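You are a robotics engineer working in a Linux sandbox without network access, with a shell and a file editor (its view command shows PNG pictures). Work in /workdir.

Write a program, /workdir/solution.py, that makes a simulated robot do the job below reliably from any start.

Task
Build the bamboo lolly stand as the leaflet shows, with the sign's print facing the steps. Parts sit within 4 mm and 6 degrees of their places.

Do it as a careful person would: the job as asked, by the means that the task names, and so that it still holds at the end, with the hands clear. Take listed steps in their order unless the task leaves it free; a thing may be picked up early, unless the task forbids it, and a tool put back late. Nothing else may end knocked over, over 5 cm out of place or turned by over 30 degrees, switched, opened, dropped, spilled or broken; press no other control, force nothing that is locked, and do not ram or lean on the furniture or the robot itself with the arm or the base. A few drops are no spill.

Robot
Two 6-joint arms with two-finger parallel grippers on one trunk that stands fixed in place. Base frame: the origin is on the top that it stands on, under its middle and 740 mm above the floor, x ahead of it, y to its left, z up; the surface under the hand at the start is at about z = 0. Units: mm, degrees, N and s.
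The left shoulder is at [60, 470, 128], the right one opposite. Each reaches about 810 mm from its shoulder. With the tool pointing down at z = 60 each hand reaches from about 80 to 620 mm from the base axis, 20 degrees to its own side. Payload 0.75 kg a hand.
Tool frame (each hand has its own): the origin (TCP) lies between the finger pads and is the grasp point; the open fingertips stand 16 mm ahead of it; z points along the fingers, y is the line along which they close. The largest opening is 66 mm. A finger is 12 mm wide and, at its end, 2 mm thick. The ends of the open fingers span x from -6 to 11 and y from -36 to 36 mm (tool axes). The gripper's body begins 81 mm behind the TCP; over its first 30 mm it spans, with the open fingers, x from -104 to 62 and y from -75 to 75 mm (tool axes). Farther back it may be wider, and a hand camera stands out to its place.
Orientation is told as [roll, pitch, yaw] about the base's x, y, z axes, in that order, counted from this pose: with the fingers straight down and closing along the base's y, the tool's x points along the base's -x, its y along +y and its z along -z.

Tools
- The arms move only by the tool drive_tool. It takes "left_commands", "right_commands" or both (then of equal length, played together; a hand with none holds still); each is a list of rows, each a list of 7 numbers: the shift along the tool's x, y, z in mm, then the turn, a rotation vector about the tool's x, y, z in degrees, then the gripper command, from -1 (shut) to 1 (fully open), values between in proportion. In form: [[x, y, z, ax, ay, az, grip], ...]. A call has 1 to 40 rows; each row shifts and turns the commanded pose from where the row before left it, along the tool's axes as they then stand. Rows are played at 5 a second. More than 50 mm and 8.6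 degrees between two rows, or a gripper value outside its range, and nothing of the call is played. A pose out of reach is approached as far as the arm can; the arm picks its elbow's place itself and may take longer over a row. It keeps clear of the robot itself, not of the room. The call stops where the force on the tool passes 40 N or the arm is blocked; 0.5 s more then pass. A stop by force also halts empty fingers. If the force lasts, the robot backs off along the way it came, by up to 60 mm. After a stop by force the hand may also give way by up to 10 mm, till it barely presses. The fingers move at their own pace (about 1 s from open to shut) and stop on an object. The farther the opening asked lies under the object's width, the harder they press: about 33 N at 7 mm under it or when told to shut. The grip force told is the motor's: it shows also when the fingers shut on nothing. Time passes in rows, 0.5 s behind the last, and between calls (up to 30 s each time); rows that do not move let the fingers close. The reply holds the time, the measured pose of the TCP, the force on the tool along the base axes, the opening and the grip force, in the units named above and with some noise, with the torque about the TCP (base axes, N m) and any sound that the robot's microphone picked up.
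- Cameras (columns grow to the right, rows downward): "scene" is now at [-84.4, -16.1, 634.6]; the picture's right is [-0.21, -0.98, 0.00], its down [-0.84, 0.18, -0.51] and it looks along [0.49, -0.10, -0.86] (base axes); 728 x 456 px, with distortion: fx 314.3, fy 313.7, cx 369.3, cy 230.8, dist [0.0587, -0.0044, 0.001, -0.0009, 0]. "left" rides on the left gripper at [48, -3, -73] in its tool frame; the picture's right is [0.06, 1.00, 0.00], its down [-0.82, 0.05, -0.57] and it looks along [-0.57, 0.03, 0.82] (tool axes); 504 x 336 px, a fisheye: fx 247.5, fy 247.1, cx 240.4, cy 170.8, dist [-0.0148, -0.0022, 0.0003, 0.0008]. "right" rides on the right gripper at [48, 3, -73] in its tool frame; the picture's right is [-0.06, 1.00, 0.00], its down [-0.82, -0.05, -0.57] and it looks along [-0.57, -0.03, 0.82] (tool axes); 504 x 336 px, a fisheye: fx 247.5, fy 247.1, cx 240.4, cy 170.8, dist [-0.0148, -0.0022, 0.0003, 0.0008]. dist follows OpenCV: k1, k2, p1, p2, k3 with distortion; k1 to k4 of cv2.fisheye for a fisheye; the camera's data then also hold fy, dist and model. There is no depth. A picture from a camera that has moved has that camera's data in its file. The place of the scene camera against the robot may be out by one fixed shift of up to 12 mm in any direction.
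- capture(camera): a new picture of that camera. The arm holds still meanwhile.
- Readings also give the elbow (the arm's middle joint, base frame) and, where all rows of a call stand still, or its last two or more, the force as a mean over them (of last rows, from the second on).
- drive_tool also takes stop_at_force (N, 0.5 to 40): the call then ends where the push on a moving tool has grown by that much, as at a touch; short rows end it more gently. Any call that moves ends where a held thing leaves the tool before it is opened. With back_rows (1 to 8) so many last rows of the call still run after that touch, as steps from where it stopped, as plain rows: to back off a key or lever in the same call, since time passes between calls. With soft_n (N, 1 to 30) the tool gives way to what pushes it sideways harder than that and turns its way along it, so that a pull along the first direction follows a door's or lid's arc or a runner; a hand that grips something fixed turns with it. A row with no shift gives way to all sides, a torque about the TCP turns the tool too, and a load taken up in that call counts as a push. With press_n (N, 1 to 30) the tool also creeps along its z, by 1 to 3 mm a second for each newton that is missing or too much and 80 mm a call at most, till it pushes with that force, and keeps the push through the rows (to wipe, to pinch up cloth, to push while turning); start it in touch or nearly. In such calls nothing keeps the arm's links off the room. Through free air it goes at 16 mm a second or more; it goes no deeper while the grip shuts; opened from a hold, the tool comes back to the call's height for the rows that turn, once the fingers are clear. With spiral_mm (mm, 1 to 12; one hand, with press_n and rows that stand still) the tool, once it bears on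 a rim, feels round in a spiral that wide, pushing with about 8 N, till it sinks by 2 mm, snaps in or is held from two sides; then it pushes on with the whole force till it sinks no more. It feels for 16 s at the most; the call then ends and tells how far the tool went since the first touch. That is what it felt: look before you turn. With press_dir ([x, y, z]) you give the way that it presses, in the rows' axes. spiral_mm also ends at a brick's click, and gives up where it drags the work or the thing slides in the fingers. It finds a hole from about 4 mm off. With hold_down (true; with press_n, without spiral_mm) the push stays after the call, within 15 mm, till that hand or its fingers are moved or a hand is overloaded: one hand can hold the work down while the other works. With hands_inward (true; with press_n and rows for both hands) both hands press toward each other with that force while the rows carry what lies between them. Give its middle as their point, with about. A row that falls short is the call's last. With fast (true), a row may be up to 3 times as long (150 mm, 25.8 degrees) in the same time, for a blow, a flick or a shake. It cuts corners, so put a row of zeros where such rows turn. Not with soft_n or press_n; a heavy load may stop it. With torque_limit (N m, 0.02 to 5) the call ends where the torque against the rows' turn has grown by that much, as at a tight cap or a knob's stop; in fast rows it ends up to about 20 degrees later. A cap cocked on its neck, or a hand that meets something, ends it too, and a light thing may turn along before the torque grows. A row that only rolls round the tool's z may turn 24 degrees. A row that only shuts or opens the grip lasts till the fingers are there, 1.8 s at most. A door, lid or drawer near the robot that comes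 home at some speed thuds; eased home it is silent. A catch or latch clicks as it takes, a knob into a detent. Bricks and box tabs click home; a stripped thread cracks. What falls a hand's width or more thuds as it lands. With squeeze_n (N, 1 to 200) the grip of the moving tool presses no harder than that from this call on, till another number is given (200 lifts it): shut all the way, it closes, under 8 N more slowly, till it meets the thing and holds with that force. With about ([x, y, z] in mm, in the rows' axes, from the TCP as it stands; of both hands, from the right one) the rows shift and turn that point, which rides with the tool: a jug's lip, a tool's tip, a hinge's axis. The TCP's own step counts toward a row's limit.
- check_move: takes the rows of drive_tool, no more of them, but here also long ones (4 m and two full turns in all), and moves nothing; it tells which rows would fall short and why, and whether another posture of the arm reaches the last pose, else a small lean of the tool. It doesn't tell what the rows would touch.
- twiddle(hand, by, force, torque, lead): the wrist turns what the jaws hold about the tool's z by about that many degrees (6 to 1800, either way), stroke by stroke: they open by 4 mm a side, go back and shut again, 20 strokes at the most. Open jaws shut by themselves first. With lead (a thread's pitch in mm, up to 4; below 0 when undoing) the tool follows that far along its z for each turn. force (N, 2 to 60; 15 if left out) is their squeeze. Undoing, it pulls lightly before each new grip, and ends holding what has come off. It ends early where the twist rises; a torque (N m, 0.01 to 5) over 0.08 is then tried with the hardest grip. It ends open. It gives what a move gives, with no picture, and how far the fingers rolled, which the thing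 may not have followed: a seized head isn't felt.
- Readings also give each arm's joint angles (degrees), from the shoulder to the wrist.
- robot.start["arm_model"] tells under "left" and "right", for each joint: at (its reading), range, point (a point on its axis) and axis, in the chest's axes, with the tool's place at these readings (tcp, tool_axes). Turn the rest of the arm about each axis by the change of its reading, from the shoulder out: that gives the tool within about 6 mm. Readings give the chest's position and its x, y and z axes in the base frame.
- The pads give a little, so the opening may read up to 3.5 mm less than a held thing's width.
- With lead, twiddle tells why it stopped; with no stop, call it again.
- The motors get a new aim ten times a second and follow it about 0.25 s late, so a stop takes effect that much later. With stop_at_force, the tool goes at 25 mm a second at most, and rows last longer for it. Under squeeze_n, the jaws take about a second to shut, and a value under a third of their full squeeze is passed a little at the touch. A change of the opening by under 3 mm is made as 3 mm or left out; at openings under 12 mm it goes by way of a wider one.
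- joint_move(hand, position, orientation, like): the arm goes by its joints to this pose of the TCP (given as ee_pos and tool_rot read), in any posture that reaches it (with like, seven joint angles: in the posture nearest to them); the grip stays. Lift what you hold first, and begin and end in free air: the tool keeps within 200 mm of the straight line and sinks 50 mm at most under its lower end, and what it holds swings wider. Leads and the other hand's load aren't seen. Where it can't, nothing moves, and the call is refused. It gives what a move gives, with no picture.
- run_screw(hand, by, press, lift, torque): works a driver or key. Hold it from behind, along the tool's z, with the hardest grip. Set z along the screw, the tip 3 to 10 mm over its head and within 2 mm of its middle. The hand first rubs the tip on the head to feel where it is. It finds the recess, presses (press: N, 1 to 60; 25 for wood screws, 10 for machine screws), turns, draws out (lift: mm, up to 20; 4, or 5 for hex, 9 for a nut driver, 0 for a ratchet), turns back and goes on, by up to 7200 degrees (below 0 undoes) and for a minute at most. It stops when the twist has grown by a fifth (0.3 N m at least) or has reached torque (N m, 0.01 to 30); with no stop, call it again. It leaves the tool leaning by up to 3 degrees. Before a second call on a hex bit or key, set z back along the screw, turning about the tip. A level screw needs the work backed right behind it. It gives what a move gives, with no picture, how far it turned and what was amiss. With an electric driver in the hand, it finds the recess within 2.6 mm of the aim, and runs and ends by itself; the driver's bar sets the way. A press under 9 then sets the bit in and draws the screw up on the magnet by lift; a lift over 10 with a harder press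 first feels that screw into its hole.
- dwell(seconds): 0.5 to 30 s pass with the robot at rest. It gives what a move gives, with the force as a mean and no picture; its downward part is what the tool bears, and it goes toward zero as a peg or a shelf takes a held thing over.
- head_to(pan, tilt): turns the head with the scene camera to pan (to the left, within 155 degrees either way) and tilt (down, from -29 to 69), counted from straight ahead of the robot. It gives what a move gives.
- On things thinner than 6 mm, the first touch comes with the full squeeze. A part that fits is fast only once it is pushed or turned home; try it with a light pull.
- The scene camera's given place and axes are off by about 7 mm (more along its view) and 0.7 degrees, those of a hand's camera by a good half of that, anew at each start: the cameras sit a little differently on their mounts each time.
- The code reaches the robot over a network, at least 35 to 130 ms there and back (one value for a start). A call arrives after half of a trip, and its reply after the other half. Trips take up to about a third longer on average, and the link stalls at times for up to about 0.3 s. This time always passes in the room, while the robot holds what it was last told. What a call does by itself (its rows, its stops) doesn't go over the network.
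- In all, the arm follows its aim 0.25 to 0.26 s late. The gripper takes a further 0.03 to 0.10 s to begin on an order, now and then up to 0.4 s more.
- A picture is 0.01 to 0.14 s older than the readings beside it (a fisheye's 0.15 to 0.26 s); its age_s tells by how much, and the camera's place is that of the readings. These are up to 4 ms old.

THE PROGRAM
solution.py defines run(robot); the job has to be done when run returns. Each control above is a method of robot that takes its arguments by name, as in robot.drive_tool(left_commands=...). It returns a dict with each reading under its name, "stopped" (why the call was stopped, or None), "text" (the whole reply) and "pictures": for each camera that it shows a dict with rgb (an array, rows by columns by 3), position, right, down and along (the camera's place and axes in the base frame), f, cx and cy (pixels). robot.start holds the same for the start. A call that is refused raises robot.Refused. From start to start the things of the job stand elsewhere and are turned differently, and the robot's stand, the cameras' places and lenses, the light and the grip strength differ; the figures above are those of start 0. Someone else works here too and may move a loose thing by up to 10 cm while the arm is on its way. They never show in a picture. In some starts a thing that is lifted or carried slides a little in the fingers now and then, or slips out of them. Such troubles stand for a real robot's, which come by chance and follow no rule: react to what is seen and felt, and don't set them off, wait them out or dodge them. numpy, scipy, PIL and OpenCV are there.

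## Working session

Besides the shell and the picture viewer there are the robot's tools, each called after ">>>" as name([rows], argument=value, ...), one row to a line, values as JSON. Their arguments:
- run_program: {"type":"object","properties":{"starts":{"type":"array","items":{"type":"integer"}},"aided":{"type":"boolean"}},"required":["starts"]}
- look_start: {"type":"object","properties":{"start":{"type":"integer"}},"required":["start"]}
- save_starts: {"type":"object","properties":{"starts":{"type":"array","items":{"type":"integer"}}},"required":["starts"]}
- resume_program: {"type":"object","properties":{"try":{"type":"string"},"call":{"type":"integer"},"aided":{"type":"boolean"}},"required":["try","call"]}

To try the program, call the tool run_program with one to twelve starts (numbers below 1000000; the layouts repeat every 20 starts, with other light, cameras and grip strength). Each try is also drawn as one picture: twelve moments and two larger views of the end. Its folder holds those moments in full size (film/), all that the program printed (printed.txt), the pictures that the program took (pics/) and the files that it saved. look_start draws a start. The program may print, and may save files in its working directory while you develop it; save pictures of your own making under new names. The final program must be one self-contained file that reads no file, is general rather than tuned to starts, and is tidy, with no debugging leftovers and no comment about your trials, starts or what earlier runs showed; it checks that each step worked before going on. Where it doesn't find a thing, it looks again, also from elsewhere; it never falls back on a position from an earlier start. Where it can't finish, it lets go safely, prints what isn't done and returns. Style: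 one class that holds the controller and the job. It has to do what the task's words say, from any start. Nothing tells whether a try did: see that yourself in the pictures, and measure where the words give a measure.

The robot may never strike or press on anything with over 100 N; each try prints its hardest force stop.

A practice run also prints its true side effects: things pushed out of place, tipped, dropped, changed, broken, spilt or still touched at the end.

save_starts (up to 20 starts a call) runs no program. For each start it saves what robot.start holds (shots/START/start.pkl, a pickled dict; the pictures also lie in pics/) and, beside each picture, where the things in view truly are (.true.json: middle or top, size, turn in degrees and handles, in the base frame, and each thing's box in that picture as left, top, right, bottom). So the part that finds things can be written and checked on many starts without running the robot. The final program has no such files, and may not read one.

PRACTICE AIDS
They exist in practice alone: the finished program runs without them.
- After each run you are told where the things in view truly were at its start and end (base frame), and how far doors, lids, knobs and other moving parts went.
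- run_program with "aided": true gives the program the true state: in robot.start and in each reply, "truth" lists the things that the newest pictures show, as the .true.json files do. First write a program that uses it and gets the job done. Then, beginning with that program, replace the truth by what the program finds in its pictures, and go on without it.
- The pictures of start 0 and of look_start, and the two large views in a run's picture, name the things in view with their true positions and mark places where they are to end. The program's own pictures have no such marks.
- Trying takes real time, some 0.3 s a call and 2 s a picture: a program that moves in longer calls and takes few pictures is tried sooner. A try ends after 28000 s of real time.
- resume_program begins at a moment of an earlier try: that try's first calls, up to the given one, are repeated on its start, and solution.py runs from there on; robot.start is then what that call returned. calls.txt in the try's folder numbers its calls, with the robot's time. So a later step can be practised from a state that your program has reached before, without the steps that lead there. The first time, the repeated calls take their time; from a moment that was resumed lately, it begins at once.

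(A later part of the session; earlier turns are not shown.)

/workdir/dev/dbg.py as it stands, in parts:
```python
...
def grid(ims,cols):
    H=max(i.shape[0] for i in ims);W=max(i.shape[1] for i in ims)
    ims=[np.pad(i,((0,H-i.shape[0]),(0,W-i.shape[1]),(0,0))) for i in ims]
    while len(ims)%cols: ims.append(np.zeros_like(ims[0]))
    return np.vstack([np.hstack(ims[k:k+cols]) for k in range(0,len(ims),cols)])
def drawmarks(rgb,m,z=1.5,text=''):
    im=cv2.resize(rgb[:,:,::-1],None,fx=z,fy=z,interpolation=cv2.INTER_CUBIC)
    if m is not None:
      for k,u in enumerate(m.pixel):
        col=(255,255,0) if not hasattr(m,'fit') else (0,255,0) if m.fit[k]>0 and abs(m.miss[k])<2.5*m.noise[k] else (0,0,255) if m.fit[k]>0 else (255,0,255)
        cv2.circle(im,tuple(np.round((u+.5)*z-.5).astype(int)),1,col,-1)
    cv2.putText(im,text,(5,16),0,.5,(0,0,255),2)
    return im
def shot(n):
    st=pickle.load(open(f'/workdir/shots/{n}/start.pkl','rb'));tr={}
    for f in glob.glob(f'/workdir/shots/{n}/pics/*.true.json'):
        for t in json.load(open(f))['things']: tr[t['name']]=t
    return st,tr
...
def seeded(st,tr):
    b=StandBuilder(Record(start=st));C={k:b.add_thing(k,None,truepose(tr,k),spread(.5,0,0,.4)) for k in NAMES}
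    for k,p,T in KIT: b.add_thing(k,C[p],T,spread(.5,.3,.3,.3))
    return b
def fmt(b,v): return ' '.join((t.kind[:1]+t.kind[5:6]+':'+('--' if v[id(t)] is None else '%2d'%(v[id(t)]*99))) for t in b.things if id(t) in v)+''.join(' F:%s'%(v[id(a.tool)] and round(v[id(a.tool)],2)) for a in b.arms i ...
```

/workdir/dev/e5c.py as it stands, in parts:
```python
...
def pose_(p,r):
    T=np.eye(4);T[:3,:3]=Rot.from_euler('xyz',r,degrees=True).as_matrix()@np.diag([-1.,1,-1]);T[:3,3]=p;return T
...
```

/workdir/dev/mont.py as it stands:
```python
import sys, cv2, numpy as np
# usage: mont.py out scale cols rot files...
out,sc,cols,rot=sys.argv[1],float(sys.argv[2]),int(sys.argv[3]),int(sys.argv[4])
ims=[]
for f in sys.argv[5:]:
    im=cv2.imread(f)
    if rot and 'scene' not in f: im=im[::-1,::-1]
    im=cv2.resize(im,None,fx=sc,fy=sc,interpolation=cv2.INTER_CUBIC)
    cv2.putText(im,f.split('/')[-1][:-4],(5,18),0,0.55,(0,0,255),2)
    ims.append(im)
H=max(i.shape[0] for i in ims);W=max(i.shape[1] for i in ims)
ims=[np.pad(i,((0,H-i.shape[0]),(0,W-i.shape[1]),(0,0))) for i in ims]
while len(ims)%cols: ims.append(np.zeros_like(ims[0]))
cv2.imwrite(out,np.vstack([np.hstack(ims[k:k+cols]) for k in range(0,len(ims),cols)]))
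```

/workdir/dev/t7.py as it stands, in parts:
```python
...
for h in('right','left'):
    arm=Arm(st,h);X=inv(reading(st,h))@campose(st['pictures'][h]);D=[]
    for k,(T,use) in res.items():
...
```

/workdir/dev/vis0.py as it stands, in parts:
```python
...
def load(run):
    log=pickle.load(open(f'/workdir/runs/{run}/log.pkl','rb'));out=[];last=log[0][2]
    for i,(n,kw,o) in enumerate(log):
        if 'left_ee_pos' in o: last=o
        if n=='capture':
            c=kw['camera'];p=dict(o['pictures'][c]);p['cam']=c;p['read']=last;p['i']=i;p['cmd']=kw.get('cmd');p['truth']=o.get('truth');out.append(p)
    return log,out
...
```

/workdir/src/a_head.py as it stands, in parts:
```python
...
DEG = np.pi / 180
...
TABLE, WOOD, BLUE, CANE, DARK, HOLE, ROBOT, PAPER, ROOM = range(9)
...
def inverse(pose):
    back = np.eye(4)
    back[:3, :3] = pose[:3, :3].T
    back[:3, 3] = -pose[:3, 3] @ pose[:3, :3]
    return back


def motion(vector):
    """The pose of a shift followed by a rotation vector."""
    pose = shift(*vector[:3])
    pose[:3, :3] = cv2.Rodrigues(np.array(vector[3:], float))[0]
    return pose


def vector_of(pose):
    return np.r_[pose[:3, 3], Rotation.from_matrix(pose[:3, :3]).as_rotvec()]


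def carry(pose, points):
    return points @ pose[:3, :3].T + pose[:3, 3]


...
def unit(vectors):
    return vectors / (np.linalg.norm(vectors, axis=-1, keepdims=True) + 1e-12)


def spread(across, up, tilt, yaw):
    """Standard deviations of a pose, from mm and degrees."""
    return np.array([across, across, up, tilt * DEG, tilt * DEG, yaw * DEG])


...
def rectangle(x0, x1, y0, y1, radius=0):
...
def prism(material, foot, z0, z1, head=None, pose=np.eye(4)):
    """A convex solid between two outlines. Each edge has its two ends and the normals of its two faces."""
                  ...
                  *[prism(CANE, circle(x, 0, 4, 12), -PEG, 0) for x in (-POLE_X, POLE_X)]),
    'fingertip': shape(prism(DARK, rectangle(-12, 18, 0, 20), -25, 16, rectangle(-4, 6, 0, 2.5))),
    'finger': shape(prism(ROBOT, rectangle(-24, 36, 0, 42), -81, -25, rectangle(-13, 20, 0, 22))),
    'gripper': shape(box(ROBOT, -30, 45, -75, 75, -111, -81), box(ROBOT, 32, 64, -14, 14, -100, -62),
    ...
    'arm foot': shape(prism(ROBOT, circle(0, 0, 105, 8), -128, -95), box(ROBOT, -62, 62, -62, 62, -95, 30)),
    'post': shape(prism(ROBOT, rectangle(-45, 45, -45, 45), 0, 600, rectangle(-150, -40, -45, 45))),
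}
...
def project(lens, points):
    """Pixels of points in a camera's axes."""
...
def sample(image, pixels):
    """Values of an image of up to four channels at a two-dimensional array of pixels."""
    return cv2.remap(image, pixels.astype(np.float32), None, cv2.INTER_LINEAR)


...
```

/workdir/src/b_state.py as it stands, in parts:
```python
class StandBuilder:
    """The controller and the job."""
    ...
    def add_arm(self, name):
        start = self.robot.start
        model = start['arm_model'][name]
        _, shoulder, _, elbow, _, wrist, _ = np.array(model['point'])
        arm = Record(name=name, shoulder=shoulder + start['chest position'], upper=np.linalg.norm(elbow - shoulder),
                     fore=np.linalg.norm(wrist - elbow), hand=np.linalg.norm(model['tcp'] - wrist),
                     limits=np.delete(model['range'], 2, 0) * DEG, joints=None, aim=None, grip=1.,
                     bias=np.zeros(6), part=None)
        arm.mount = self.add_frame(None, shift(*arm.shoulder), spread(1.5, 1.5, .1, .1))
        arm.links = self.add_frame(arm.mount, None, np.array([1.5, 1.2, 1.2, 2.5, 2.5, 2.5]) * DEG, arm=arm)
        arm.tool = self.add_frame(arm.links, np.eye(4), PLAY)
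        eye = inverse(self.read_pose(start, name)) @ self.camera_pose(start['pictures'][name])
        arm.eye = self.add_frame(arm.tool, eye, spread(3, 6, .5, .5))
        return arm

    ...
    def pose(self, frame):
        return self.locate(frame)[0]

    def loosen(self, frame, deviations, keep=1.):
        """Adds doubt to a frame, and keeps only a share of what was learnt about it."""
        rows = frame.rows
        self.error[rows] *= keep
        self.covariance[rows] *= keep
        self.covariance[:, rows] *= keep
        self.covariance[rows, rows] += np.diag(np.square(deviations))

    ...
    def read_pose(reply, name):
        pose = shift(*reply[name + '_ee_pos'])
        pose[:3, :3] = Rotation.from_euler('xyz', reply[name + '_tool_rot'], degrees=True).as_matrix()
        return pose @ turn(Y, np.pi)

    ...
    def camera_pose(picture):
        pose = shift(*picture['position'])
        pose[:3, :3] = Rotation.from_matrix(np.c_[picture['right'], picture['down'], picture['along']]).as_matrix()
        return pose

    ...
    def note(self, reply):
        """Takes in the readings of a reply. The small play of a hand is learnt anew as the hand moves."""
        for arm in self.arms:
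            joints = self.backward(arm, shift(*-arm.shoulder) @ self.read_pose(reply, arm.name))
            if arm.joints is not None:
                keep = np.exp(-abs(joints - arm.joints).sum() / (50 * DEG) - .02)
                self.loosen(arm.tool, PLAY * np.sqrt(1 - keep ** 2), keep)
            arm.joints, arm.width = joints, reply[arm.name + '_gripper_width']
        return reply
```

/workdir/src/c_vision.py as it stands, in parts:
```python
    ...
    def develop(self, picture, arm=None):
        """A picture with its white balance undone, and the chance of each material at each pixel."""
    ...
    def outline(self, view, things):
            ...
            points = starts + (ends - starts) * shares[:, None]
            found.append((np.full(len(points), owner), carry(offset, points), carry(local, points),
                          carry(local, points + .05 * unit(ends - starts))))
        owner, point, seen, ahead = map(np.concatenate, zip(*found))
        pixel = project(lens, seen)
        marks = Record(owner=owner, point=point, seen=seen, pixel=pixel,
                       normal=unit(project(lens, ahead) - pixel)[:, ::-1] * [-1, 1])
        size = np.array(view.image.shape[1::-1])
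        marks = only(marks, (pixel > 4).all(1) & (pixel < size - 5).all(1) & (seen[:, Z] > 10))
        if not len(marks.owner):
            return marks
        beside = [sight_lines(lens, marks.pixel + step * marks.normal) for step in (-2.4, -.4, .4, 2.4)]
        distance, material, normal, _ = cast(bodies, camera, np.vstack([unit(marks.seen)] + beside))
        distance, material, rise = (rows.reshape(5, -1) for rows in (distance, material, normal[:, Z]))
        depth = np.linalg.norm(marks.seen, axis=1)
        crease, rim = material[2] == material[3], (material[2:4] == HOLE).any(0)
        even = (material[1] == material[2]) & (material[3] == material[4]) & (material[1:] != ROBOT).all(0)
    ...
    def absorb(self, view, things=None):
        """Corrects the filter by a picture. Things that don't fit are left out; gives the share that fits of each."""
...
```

View /workdir/dev/m1.png

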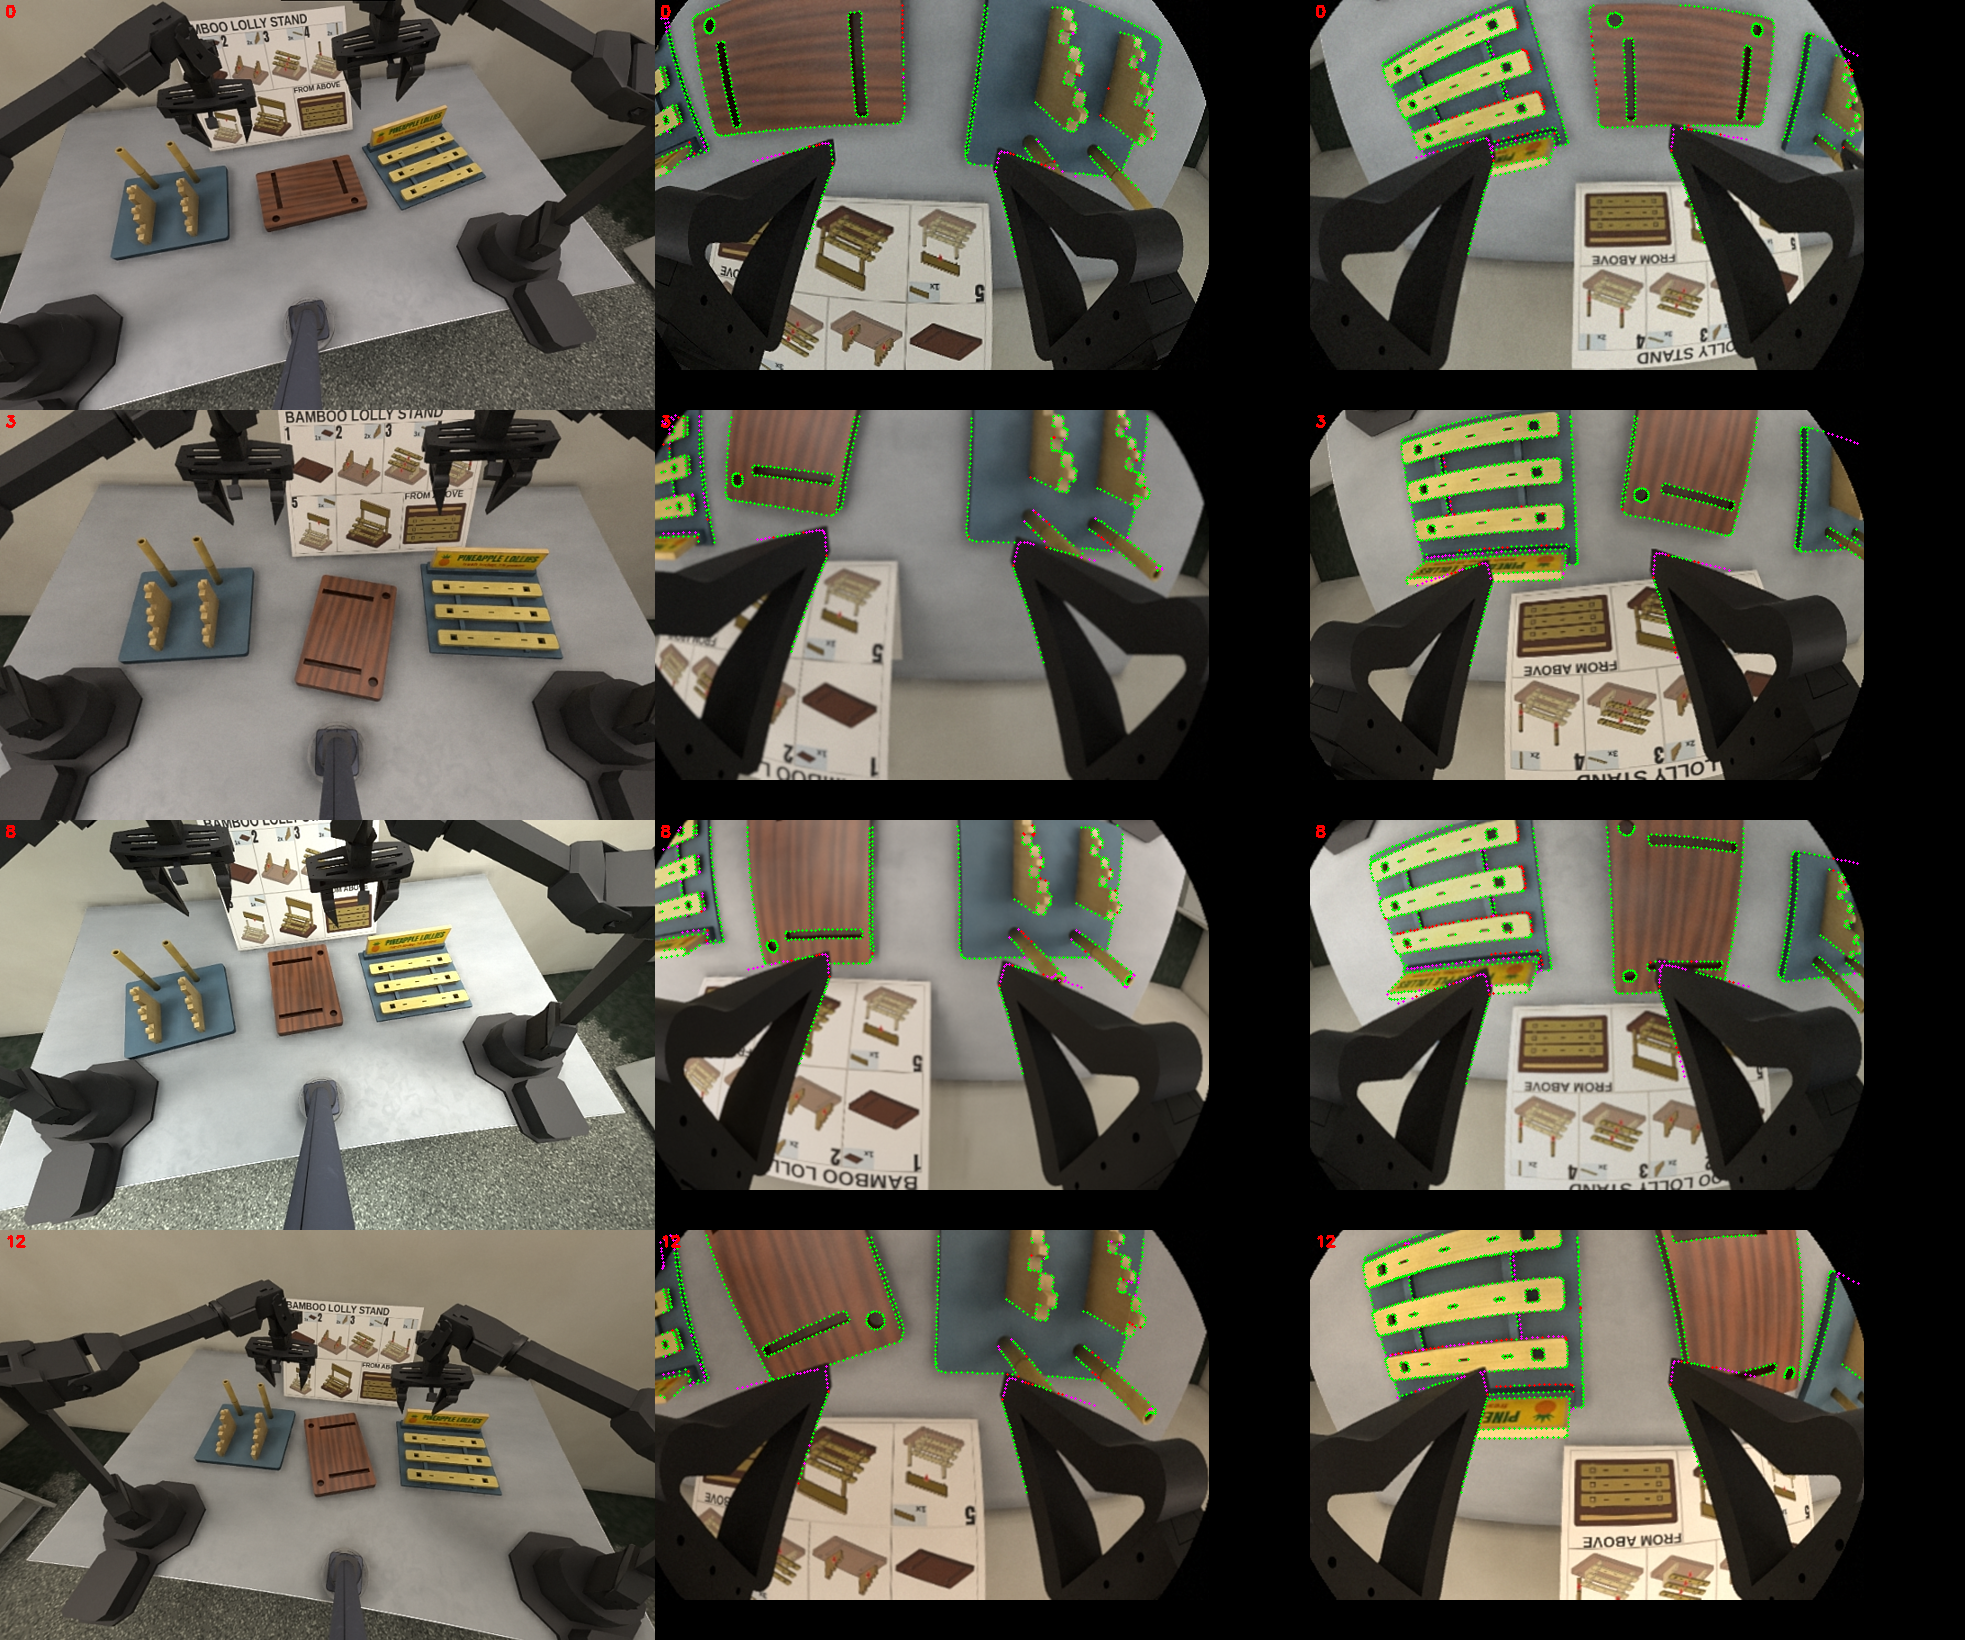

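```bash
cd /workdir/dev && cat > t13.py <<'E'
from dbg import *
from scipy.optimize import least_squares
from scipy.sparse import lil_matrix
P=[]
for n in range(20):
    st,tr=shot(n)
    for k,h in enumerate(('left','right')):
        p=st['pictures'][h];P.append((2*n+k,p,inverse(StandBuilder.read_pose(st,h))@StandBuilder.camera_pose(p),st[h+'_gripper_width']))
log=pickle.load(open('../runs/005_start0/log.pkl','rb'));last=log[0][2]
for i,(n,kw,o) in enumerate(log):
    if 'left_ee_pos' in o: last=o
    if n=='capture' and i in(125,157,159,162,181,183,142):
        h=kw['camera'];k=int(h=='right');P.append((k,o['pictures'][h],P[k][2],last[h+'_gripper_width']))
print([round(p[3],1) for p in P[40:]])
# xa xb t | xc xd t2 at z=-14, y0
g=np.array([-5,9,2.,-12,16,14,0,0])
def lines(g,w,s):
    xa,xb,t,xc,xd,t2,y0,y1=g;f=np.linspace(.12,.88,10)[:,None]
    L=[((xa,y0,16),(xc,y1,-14)),((xa,y0,16),(xb,y0,16)),((xb,y0+t,16),(xd,y1+t2,-14))]
    return [(np.array(a)*(1-f)+np.array(b)*f+[0,w/2,0])*[1,s,1] for a,b in L]
E=np.zeros((40,6))
def pts(g,e,p):
    T=inverse(p[2]@motion(e));return project(p[1],carry(T,np.array([lines(g,p[3],s) for s in(1,-1)]))).reshape(6,10,2)
for R in(14,8,4,3,2):
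    obs=[]
    for p in P:
        u=pts(g,E[p[0]],p);nr=unit(u[:,-1]-u[:,0])[:,::-1]*[-1,1];c=u.reshape(2,30,2).mean(1).repeat(3,0)
        nr*=np.sign(((u.mean(1)-c)*nr).sum(1))[:,None];nr=np.repeat(nr[:,None],10,1).reshape(-1,2);u=u.reshape(-1,2)
        t=np.arange(-R-1,R+1.01,.25);im=cv2.GaussianBlur(p[1]['rgb'].mean(2).astype(np.float32),(0,0),.7);v=sample(im,u[:,None]+t[:,None]*nr[:,None])
        d=(v[:,8:]-v[:,:-8])*(v[:,:-8]<70);j=d.argmax(1);obs.append((u+t[4:-4][j][:,None]*nr,nr,d.max(1)>15))
    def f(x):
        r=[((pts(x[:8],x[8+6*p[0]:14+6*p[0]],p).reshape(-1,2)-o[0])*o[1]).sum(1)*o[2]/1.0 for p,o in zip(P,obs)]
        return np.r_[np.concatenate(r),(x[8:].reshape(-1,6)/[2,2,4,.4*DEG,.4*DEG,.4*DEG]).ravel(),(x[:8]-[-5,9,2.,-12,16,14,0,0])/[3,3,.3,5,5,5,1,1]]
    S=lil_matrix((60*len(P)+248,248));S[:60*len(P),:8]=1
    for i,p in enumerate(P):S[60*i:60*i+60,8+6*p[0]:14+6*p[0]]=1
    for i in range(240):S[60*len(P)+i,8+i]=1
    for i in range(8):S[60*len(P)+240+i,i]=1
    o=least_squares(f,np.r_[g,E.ravel()],jac_sparsity=S,loss='soft_l1',f_scale=1.0,x_scale=np.r_[np.ones(8),np.tile([1,1,1,.01,.01,.01],40)],max_nfev=25)
    g=o.x[:8];E=o.x[8:].reshape(-1,6);r=f(o.x)[:60*len(P)].reshape(-1,6,10);print(R,g,np.median(abs(r)))
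print(np.median(r,0));print('E mean',E.mean(0)*[1,1,1,57,57,57],'sd',E.std(0)*[1,1,1,57,57,57]);print(E[:2]*[1,1,1,57,57,57])
ims=[]
for p in P[:2]+P[40:44]:
    ims.append(drawmarks(p[1]['rgb'],Record(pixel=pts(g,E[p[0]],p).reshape(-1,2)),2.5)[230:650,250:1000])
cv2.imwrite('m1.png',grid(ims,2))
E
python t13.py; python t7.py 2>&1 | grep -A1 "(1, 0, 0, 1)"
```

```text
[52.5]
14 [-0.96  8.84  1.98 -9.65 15.45 11.71  0.31  1.87] 0.2681904634148112
8 [ -1.15   8.76   1.92 -10.23  15.36  10.54  -0.11   1.97] 0.18608127631660162
4 [-1.16  8.69  1.97 -9.97 15.2  11.15 -0.13  1.83] 0.1884462999114137
3 [ -1.17   8.67   1.99 -10.12  15.17  11.16  -0.13   1.9 ] 0.20304461368711968
2 [ -1.2    8.64   1.99 -10.1   15.19  11.01  -0.12   1.89] 0.21259052032529488
[[-0.   -0.    0.02  0.    0.01  0.01  0.03  0.    0.01  0.01]
 [-0.03 -0.   -0.02  0.    0.    0.    0.    0.    0.    0.01]
 [-0.   -0.   -0.    0.03  0.    0.01  0.    0.   -0.    0.  ]
 [-0.01  0.01 -0.   -0.   -0.02  0.    0.02 -0.01  0.05 -0.06]
 [ 0.   -0.01  0.    0.    0.    0.    0.    0.   -0.02  0.  ]
 [ 0.   -0.01  0.    0.    0.    0.01  0.    0.02  0.02  0.  ]]
E mean [-0.55  0.08  1.03 -0.    0.   -0.04] sd [2.35 2.61 7.14 0.13 0.14 0.23]
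[[ 2.2  -1.55 -9.88  0.12  0.18 -0.01]
 [-1.99  2.52  2.94 -0.14 -0.19  0.02]]
right (1, 0, 0, 1) cost 134 n 126 rms [0.44 0.42 0.26 0.1  0.1  0.07]
   off [ 1.18  0.26 -0.28 -3.37  1.06 -0.35] he [-2.    2.48  2.17 -0.46 -0.04 -0.01] 
--
left (1, 0, 0, 1) cost 68 n 66 rms [0.42 0.41 0.23 0.11 0.08 0.05]
   off [ 0.21 -0.32  0.72 -0.71 -1.28 -0.19] he [ 2.93 -1.75 -9.98  0.11 -0.03 -0.06] 
```

View /workdir/dev/m1.png

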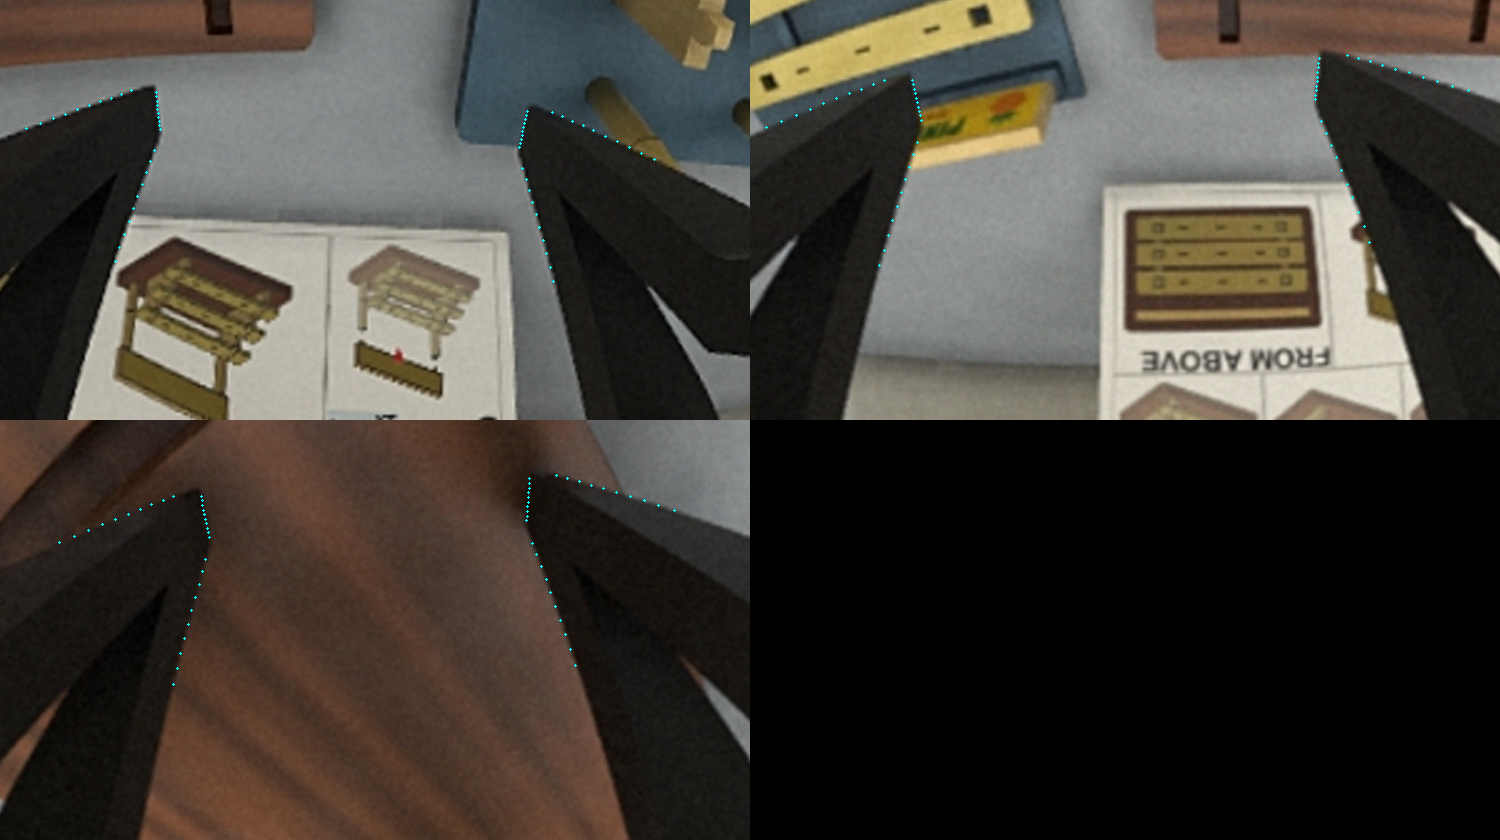

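```bash
cd /workdir/dev && cat > e8.py <<'E'
def run(robot):
    L=[]
    def jm(h,p,r): return robot.joint_move(hand=h,position=list(map(float,p)),orientation=list(map(float,r)))
    def hold(g): return robot.drive_tool(left_commands=[[0]*6+[g]]*4,right_commands=[[0]*6+[1]]*4)
    def cap(o,c): L.append((o,c,robot.capture(camera=c)['pictures'][c]))
    jm('right',[280,-350,300],[0,0,0]);robot.head_to(pan=10,tilt=45)
    for g in(1,.2,-.3): cap(hold(g),'left')
    for cam,el in(([280,-150,270],0),([280,-130,190],-15)):
        R=pose_([0,0,0],[0,-55+el,90])[:3,:3];jm('left',[280,80,200],[0,0,-60]);jm('right',np.array(cam)-R@[48,0,-73],[0,-55+el,90])
        for yaw in(-180,-150,-120,-90,-60,-30,0,30,60,90):
            jm('left',[280,80,200],[0,0,yaw]);o=hold(.2);cap(o,'right')
    pickle.dump(L,open('log.pkl','wb'))
E
cat k1.py e5c.py e8.py > ../solution.py
```

```text
(no output)
```

>>> run_program(starts=[0], aided=true)

```text
start 0: the program ran to its end; ended at 74 s after 72 calls; force stops 0; side effects: none; picture: runs/011_start0/film.png
truly, at the start (base frame, mm): lolly stand base middle [321.0, -57.0, 12.0], turned 93.0 degrees; stepped side middle [307.0, 331.0, 57.0], turned -90.0 degrees; bamboo pole middle [414.0, 330.0, 80.0], turned -90.0 degrees; stepped side middle [306.0, 231.0, 57.0], turned -90.0 degrees; bamboo pole middle [413.0, 230.0, 80.0], turned -90.0 degrees; slotted rail middle [273.0, -396.0, 23.0], turned -79.0 degrees; slotted rail middle [334.0, -384.0, 23.0], turned -79.0 degrees; slotted rail middle [394.0, -372.0, 23.0], turned -79.0 degrees; price sign middle [452.0, -360.0, 48.0], turned -79.0 degrees; pole board middle [341.0, 280.0, 8.0], turned -90.0 degrees; lolly stand leaflet middle [616.0, -10.0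, 133.0], turned -90.0 degrees; rail board middle [359.0, -379.0, 12.0], turned -79.0 degrees
truly, at the end (base frame, mm): lolly stand base middle [321.0, -57.0, 12.0], turned 93.0 degrees; stepped side middle [307.0, 331.0, 57.0], turned -90.0 degrees; bamboo pole middle [414.0, 330.0, 80.0], turned -90.0 degrees; stepped side middle [306.0, 231.0, 57.0], turned -90.0 degrees; bamboo pole middle [413.0, 230.0, 80.0], turned -90.0 degrees; slotted rail middle [273.0, -396.0, 23.0], turned -79.0 degrees; slotted rail middle [334.0, -384.0, 23.0], turned -79.0 degrees; slotted rail middle [394.0, -372.0, 23.0], turned -79.0 degrees; price sign middle [452.0, -360.0, 48.0], turned -79.0 degrees; pole board middle [341.0, 280.0, 8.0], turned -90.0 degrees; lolly stand leaflet middle [616.0, -10.0, 133.0], turned -90.0 degrees; rail board middle [359.0, -379.0, 12.0], turned -79.0 degrees
```

```bash
cd /workdir && python dev/mont.py dev/m1.png 0.6 5 1 $(ls runs/011_start0/pics/*_right.png | tail -20)
```

```text
(no output)
```

View /workdir/dev/m1.png

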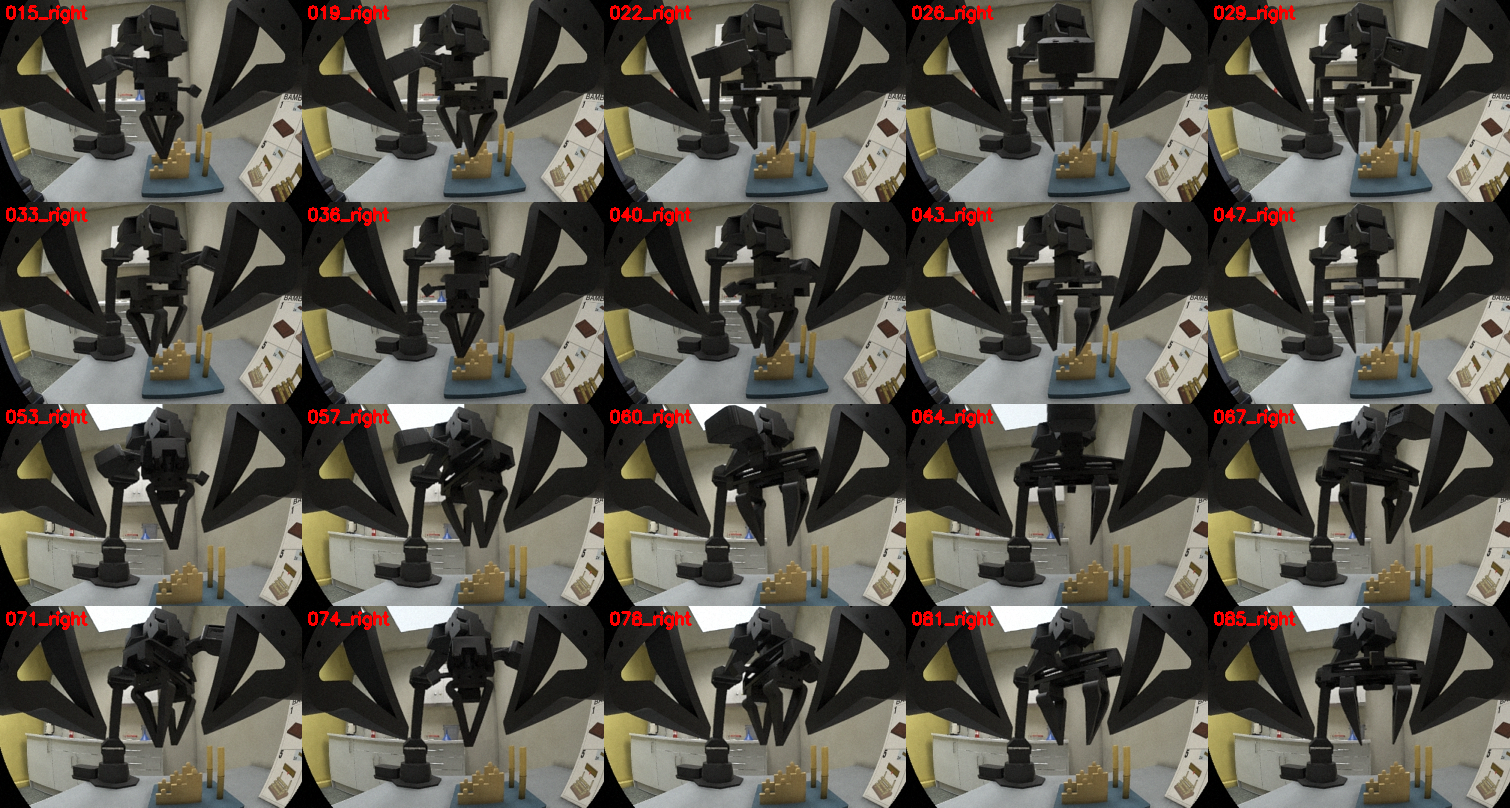

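```bash
cd /workdir/dev && python - <<'E'
import re
s=open('../src/a_head.py').read()
s=s.replace("prism(DARK, rectangle(-12, 18, 0, 20), -25, 16, rectangle(-4, 6, 0, 2.5))","prism(DARK, rectangle(-10.1, 15.2, 1.9, 12.9), -14, 16, rectangle(-1.2, 8.65, -.1, 1.9))")
s=s.replace("prism(ROBOT, rectangle(-24, 36, 0, 42), -81, -25, rectangle(-13, 20, 0, 22))","prism(ROBOT, rectangle(-24, 36, 0, 42), -81, -14, rectangle(-12, 17, 0, 15))")
s=s.replace("0, 600, rectangle(-150, -40, -45, 45)","0, 420, rectangle(-150, -60, -45, 45)")
open('../src/a_head.py','w').write(s)
s=open('../src/c_vision.py').read()
s=s.replace("(seen[:, Z] > 10))","(unit(seen)[:, Z] > RIM))")
open('../src/c_vision.py','w').write(s)
s=open('../src/a_head.py').read()
s=s.replace("FITS =","RIM = np.cos(57 * DEG)  # the lenses show nothing farther from their axes\nFITS =")
open('../src/a_head.py','w').write(s)
s=open('../src/b_state.py').read()
s=s.replace("spread(3, 6, .5, .5)","spread(3, 8, .4, .4)")
open('../src/b_state.py','w').write(s)
E
cat > t14.py <<'E'
from dbg import *
log=pickle.load(open('../runs/004_start0/log.pkl','rb'));st,tr=shot(0);b=seeded(log[0][2],tr);ims=[]
for t in b.things[:3]: b.loosen(t,spread(5,0,0,2))
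A={a.name:a for a in b.arms}
def go(p,c,i):
    arm=A.get(c);t=time.time();v=b.develop(p,arm);T0=b.pose(v.frame);r=b.absorb(v,[x for x in b.things if x.kind!='leaflet']);d=vector_of(inverse(T0)@b.pose(v.frame))
    print(i,c,'%.2f'%(time.time()-t),(d*[1,1,1,57,57,57]).round(1),fmt(b,r));ims.append(drawmarks(v.lens['rgb'],v.marks,1.1 if arm else .75,f'{i}'))
for c in('scene','left','right'): go(st['pictures'][c],c,0)
for i,(n,kw,o) in enumerate(log[1:115]):
    if 'left_ee_pos' in o: b.note(o)
    if n=='capture': go(o['pictures'][kw['camera']],kw['camera'],i)
    if i>60 and n=='capture' and 0:break
for a in b.arms: print(a.name,b.error[a.links.rows]/DEG,b.error[a.eye.rows]*[1,1,1,57,57,57],b.error[a.mount.rows]*[1,1,1,57,57,57])
print(b.error[b.head.rows]*[1,1,1,57,57,57])
for t in b.things: print(t.kind,b.error[t.rows]*[1,1,1,57,57,57])
pickle.dump((b.error,b.covariance),open('cal0.pkl','wb'));pickle.dump(ims,open('ims.pkl','wb'))
E
python t14.py
```

```text
0 scene 1.25 [ 9.4  3.8 -1.7 -0.4  0.2  0.1] b:99 pb:97 rb:96 s:97 s:91 r:61 r:58 r:58 p:81 p:89 s:95
0 left 0.62 [  1.5  -1.  -11.3  -0.9  -1.   -0.3] b:93 pb:97 rb:82 s:91 s:87 r:-- r:-- r:94 p:92 p:99 s:99 F:1.0
0 right 0.50 [-0.1  1.9  4.1 -2.4 -2.3 -2. ] b:96 pb:99 rb:82 s:-- s:-- r:93 r:93 r:71 p:-- p:-- s:96 F:1.0
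3 scene 0.19 [-5.6 -3.9  2.2 -0.   0.2  0.4] b:99 pb:99 rb:92 s:99 s:94 r:60 r:63 r:59 p:87 p:99 s:96
6 right 0.24 [-1.   3.4 -1.1 -0.   0.1  0.3] b:99 pb:99 rb:89 s:-- s:-- r:63 r:95 r:-- p:-- p:-- s:-- F:0.89
8 right 0.15 [-0.3  0.6 -0.2  0.1  0.   0. ] b:99 pb:99 rb:92 s:-- s:-- r:89 r:76 r:-- p:-- p:-- s:-- F:0.87
10 right 0.26 [-0.7  0.6  0.   0.3  0.1  0.1] b:98 pb:99 rb:86 s:-- s:-- r:-- r:92 r:95 p:-- p:-- s:99 F:0.94
12 right 0.13 [ 0.3  0.6 -0.1  0.2 -0.  -0. ] b:99 pb:99 rb:-- s:-- s:-- r:-- r:-- r:-- p:-- p:-- s:-- F:1.0
14 right 0.14 [ 0.5 -0.8 -0.2  0.   0.1 -0. ] b:98 pb:99 rb:-- s:-- s:-- r:-- r:-- r:-- p:-- p:-- s:-- F:1.0
16 right 0.20 [ 0.6 -0.5 -0.2  0.1 -0.2 -0.1] b:94 pb:99 rb:89 s:90 s:95 r:-- r:-- r:99 p:94 p:99 s:-- F:0.87
18 right 0.15 [-0.4 -0.1 -0.  -0.  -0.   0.1] b:91 pb:-- rb:89 s:-- s:-- r:-- r:99 r:99 p:-- p:-- s:-- F:0.92
20 right 0.31 [ 0.2  0.1 -0.   0.  -0.   0.1] b:99 pb:-- rb:86 s:-- s:-- r:-- r:-- r:-- p:-- p:-- s:-- F:0.89
22 right 0.20 [-0.2  0.3  0.1 -0.1  0.1  0. ] b:99 pb:-- rb:91 s:-- s:-- r:97 r:99 r:-- p:-- p:-- s:-- F:1.0
24 right 0.13 [ 0.5  0.2  0.3  0.1  0.  -0.1] b:99 pb:99 rb:99 s:-- s:-- r:95 r:94 r:-- p:-- p:-- s:-- F:0.94
26 right 0.28 [ 0.1  0.8  0.4  0.   0.1 -0.1] b:99 pb:99 rb:87 s:-- s:-- r:-- r:-- r:-- p:-- p:-- s:99 F:0.95
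29 right 0.29 [-0.   0.2  0.   0.   0.1  0.1] b:93 pb:-- rb:71 s:-- s:-- r:77 r:99 r:77 p:-- p:-- s:96 F:1.0
31 right 0.20 [-0.2  0.3  0.2  0.   0.   0. ] b:92 pb:-- rb:59 s:-- s:-- r:70 r:99 r:67 p:-- p:-- s:98 F:0.98
33 right 0.35 [ 0.1 -0.2  0.3 -0.1 -0.1  0. ] b:-- pb:-- rb:76 s:-- s:-- r:74 r:65 r:99 p:-- p:-- s:-- F:0.93
35 right 0.43 [ 0.5 -1.3  0.1 -0.2 -0.2 -0.2] b:64 pb:-- rb:81 s:-- s:-- r:97 r:98 r:99 p:-- p:-- s:71 F:0.78
37 right 0.32 [-0.5 -0.4  0.3 -0.1 -0.  -0. ] b:76 pb:-- rb:88 s:-- s:-- r:99 r:90 r:99 p:-- p:-- s:71 F:0.89
39 right 0.19 [ 0.2  0.2  0.5 -0.1  0.   0.1] b:-- pb:-- rb:77 s:-- s:-- r:81 r:99 r:95 p:-- p:-- s:99 F:0.98
41 right 0.23 [ 0.   0.1  0.1 -0.1  0.1  0. ] b:-- pb:-- rb:74 s:-- s:-- r:71 r:99 r:99 p:-- p:-- s:95 F:0.97
43 right 0.23 [ 0.1 -0.2 -0.1 -0.1  0.  -0. ] b:76 pb:-- rb:79 s:-- s:-- r:88 r:99 r:75 p:-- p:-- s:99 F:0.94
45 right 0.32 [0.4 1.3 0.4 0.4 0.1 0.1] b:78 pb:-- rb:68 s:-- s:-- r:67 r:99 r:98 p:-- p:-- s:86 F:0.93
47 right 0.21 [ 0.1 -0.2 -0.2 -0.1  0.  -0. ] b:80 pb:-- rb:82 s:-- s:-- r:79 r:97 r:95 p:-- p:-- s:90 F:0.88
49 right 0.24 [-0.2 -0.2 -0.1 -0.1  0.1  0.1] b:88 pb:95 rb:91 s:-- s:-- r:99 r:94 r:68 p:-- p:-- s:91 F:0.91
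51 right 0.19 [-0.1 -0.4 -0.1 -0.   0.  -0. ] b:79 pb:-- rb:90 s:-- s:-- r:99 r:99 r:79 p:-- p:-- s:92 F:0.94
53 right 0.38 [ 0.1  0.  -0.3 -0.1 -0.   0. ] b:79 pb:-- rb:92 s:-- s:-- r:99 r:99 r:88 p:-- p:-- s:96 F:0.65
55 right 0.73 [ 0.1  0.  -0.2  0.  -0.1  0. ] b:89 pb:-- rb:77 s:-- s:-- r:99 r:99 r:84 p:-- p:-- s:34 F:0.88
57 right 0.51 [-1.8  0.8 -0.2  0.1 -0.3  0.3] b:25 pb:53 rb:25 s:-- s:-- r:99 r:87 r:63 p:-- p:-- s: 0 F:0.34
59 right 0.23 [ 0.7 -0.5  1.  -0.4  0.1 -0.1] b:72 pb:99 rb:82 s:-- s:-- r:60 r:90 r:88 p:94 p:-- s: 0 F:0.2
60 scene 0.26 [-0.1  0.1  0.2  0.   0.   0. ] b:98 pb:99 rb:53 s:97 s:96 r:45 r:51 r:42 p:87 p:95 s: 0
62 left 0.18 [-1.   1.9  2.1  0.1  0.7  0.1] b:97 pb:99 rb:-- s:85 s:84 r:-- r:-- r:-- p:84 p:79 s:-- F:1.0
64 left 0.50 [ 2.5 -1.6  1.6  0.  -0.1 -0.1] b:84 pb:99 rb:-- s:95 s:99 r:-- r:-- r:-- p:83 p:85 s:-- F:1.0
66 left 0.18 [ 0.5 -0.3  1.  -0.  -0.2 -0.3] b:69 pb:96 rb:-- s:94 s:92 r:-- r:-- r:-- p:84 p:56 s:-- F:1.0
68 left 0.14 [ 0.1  0.6  0.6 -0.  -0.2 -0.2] b:85 pb:90 rb:64 s:89 s:94 r:-- r:-- r:-- p:77 p:77 s:-- F:1.0
70 left 0.50 [-0.1  0.1  1.3  0.2 -0.2 -0.4] b:81 pb:99 rb:78 s:96 s:95 r:-- r:-- r:49 p:91 p:76 s: 0 F:1.0
72 left 0.33 [ 0.5 -0.3 -0.   0.1 -0.2 -0.2] b:-- pb:98 rb:-- s:92 s:95 r:-- r:-- r:-- p:87 p:99 s:-- F:1.0
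74 left 0.32 [-0.6 -0.2  0.5  0.   0.2  0. ] b:80 pb:98 rb:-- s:82 s:95 r:-- r:-- r:-- p:87 p:85 s: 0 F:1.0
76 left 0.13 [ 1.3 -0.2  0.5 -0.4 -0.2  0. ] b:84 pb:98 rb:-- s:96 s:99 r:-- r:-- r:-- p:86 p:81 s:-- F:1.0
78 left 0.32 [ 0.8  0.4  0.5 -0.2 -0.1 -0.1] b:83 pb:92 rb:-- s:94 s:90 r:-- r:-- r:-- p:85 p:74 s:-- F:0.98
80 left 0.21 [ 0.3 -0.1  0.3 -0.1 -0.  -0.1] b:80 pb:97 rb:-- s:97 s:96 r:-- r:-- r:-- p:82 p:81 s:-- F:1.0
82 left 0.16 [ 0.6  0.3 -0.2 -0.   0.   0.1] b:99 pb:94 rb:-- s:94 s:97 r:-- r:-- r:-- p:95 p:83 s:-- F:1.0
86 left 0.52 [-2.1  0.9  0.1 -0.1  0.3 -0.3] b:84 pb:-- rb:66 s:-- s:-- r:44 r:53 r:52 p:-- p:-- s: 8 F:1.0
88 left 0.47 [-1.9  0.8  0.7 -0.   0.2 -0. ] b:91 pb:-- rb:81 s:-- s:-- r:65 r:63 r:76 p:-- p:-- s: 2 F:0.88
90 left 0.57 [-1.6 -0.   1.4 -0.2  0.3 -0.1] b:95 pb:-- rb:80 s:-- s:-- r:81 r:78 r:79 p:-- p:-- s: 0 F:0.97
92 left 0.58 [-0.5  0.5 -0.2  0.   0.  -0. ] b:99 pb:-- rb:78 s:-- s:-- r:91 r:79 r:62 p:-- p:-- s: 0 F:0.91
left [-0.76 -0.21 -0.1   0.85 -1.31  0.18] [ 2.16 -1.39 -9.94  0.23  0.19 -0.03] [ 5.01  1.47  0.08 -0.19  0.26 -0.  ]
right [ 0.46  0.56 -0.47 -3.34  0.89 -0.5 ] [-1.97  2.1   2.94 -0.4  -0.2   0.1 ] [ 1.78  4.41  1.01 -0.11 -0.1   0.  ]
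[ 5.74  0.86  0.28 -0.38  0.5   0.49]
base [-0.14 -5.53  0.   -0.   -0.   -0.49]
pole board [-0.15  8.81  0.    0.   -0.   -0.98]
rail board [ 1.77  1.67  0.   -0.    0.   -0.27]
leaflet [0. 0. 0. 0. 0. 0.]
side [-0.01  0.14  0.09  0.15 -0.04 -0.06]
side [-0.05  0.1   0.16  0.07 -0.02 -0.03]
rail [-0.23 -0.07  0.03 -0.15 -0.11  0.02]
rail [-0.26 -0.07  0.04 -0.21 -0.15  0.01]
rail [-0.24  0.13  0.04  0.59 -0.16 -0.03]
pole [-0.23 -0.   -0.01  0.01  0.1  -0.  ]
pole [-0.02  0.27  0.15  0.14  0.04 -0.01]
sign [0.28 0.18 0.27 0.66 0.06 0.02]
```

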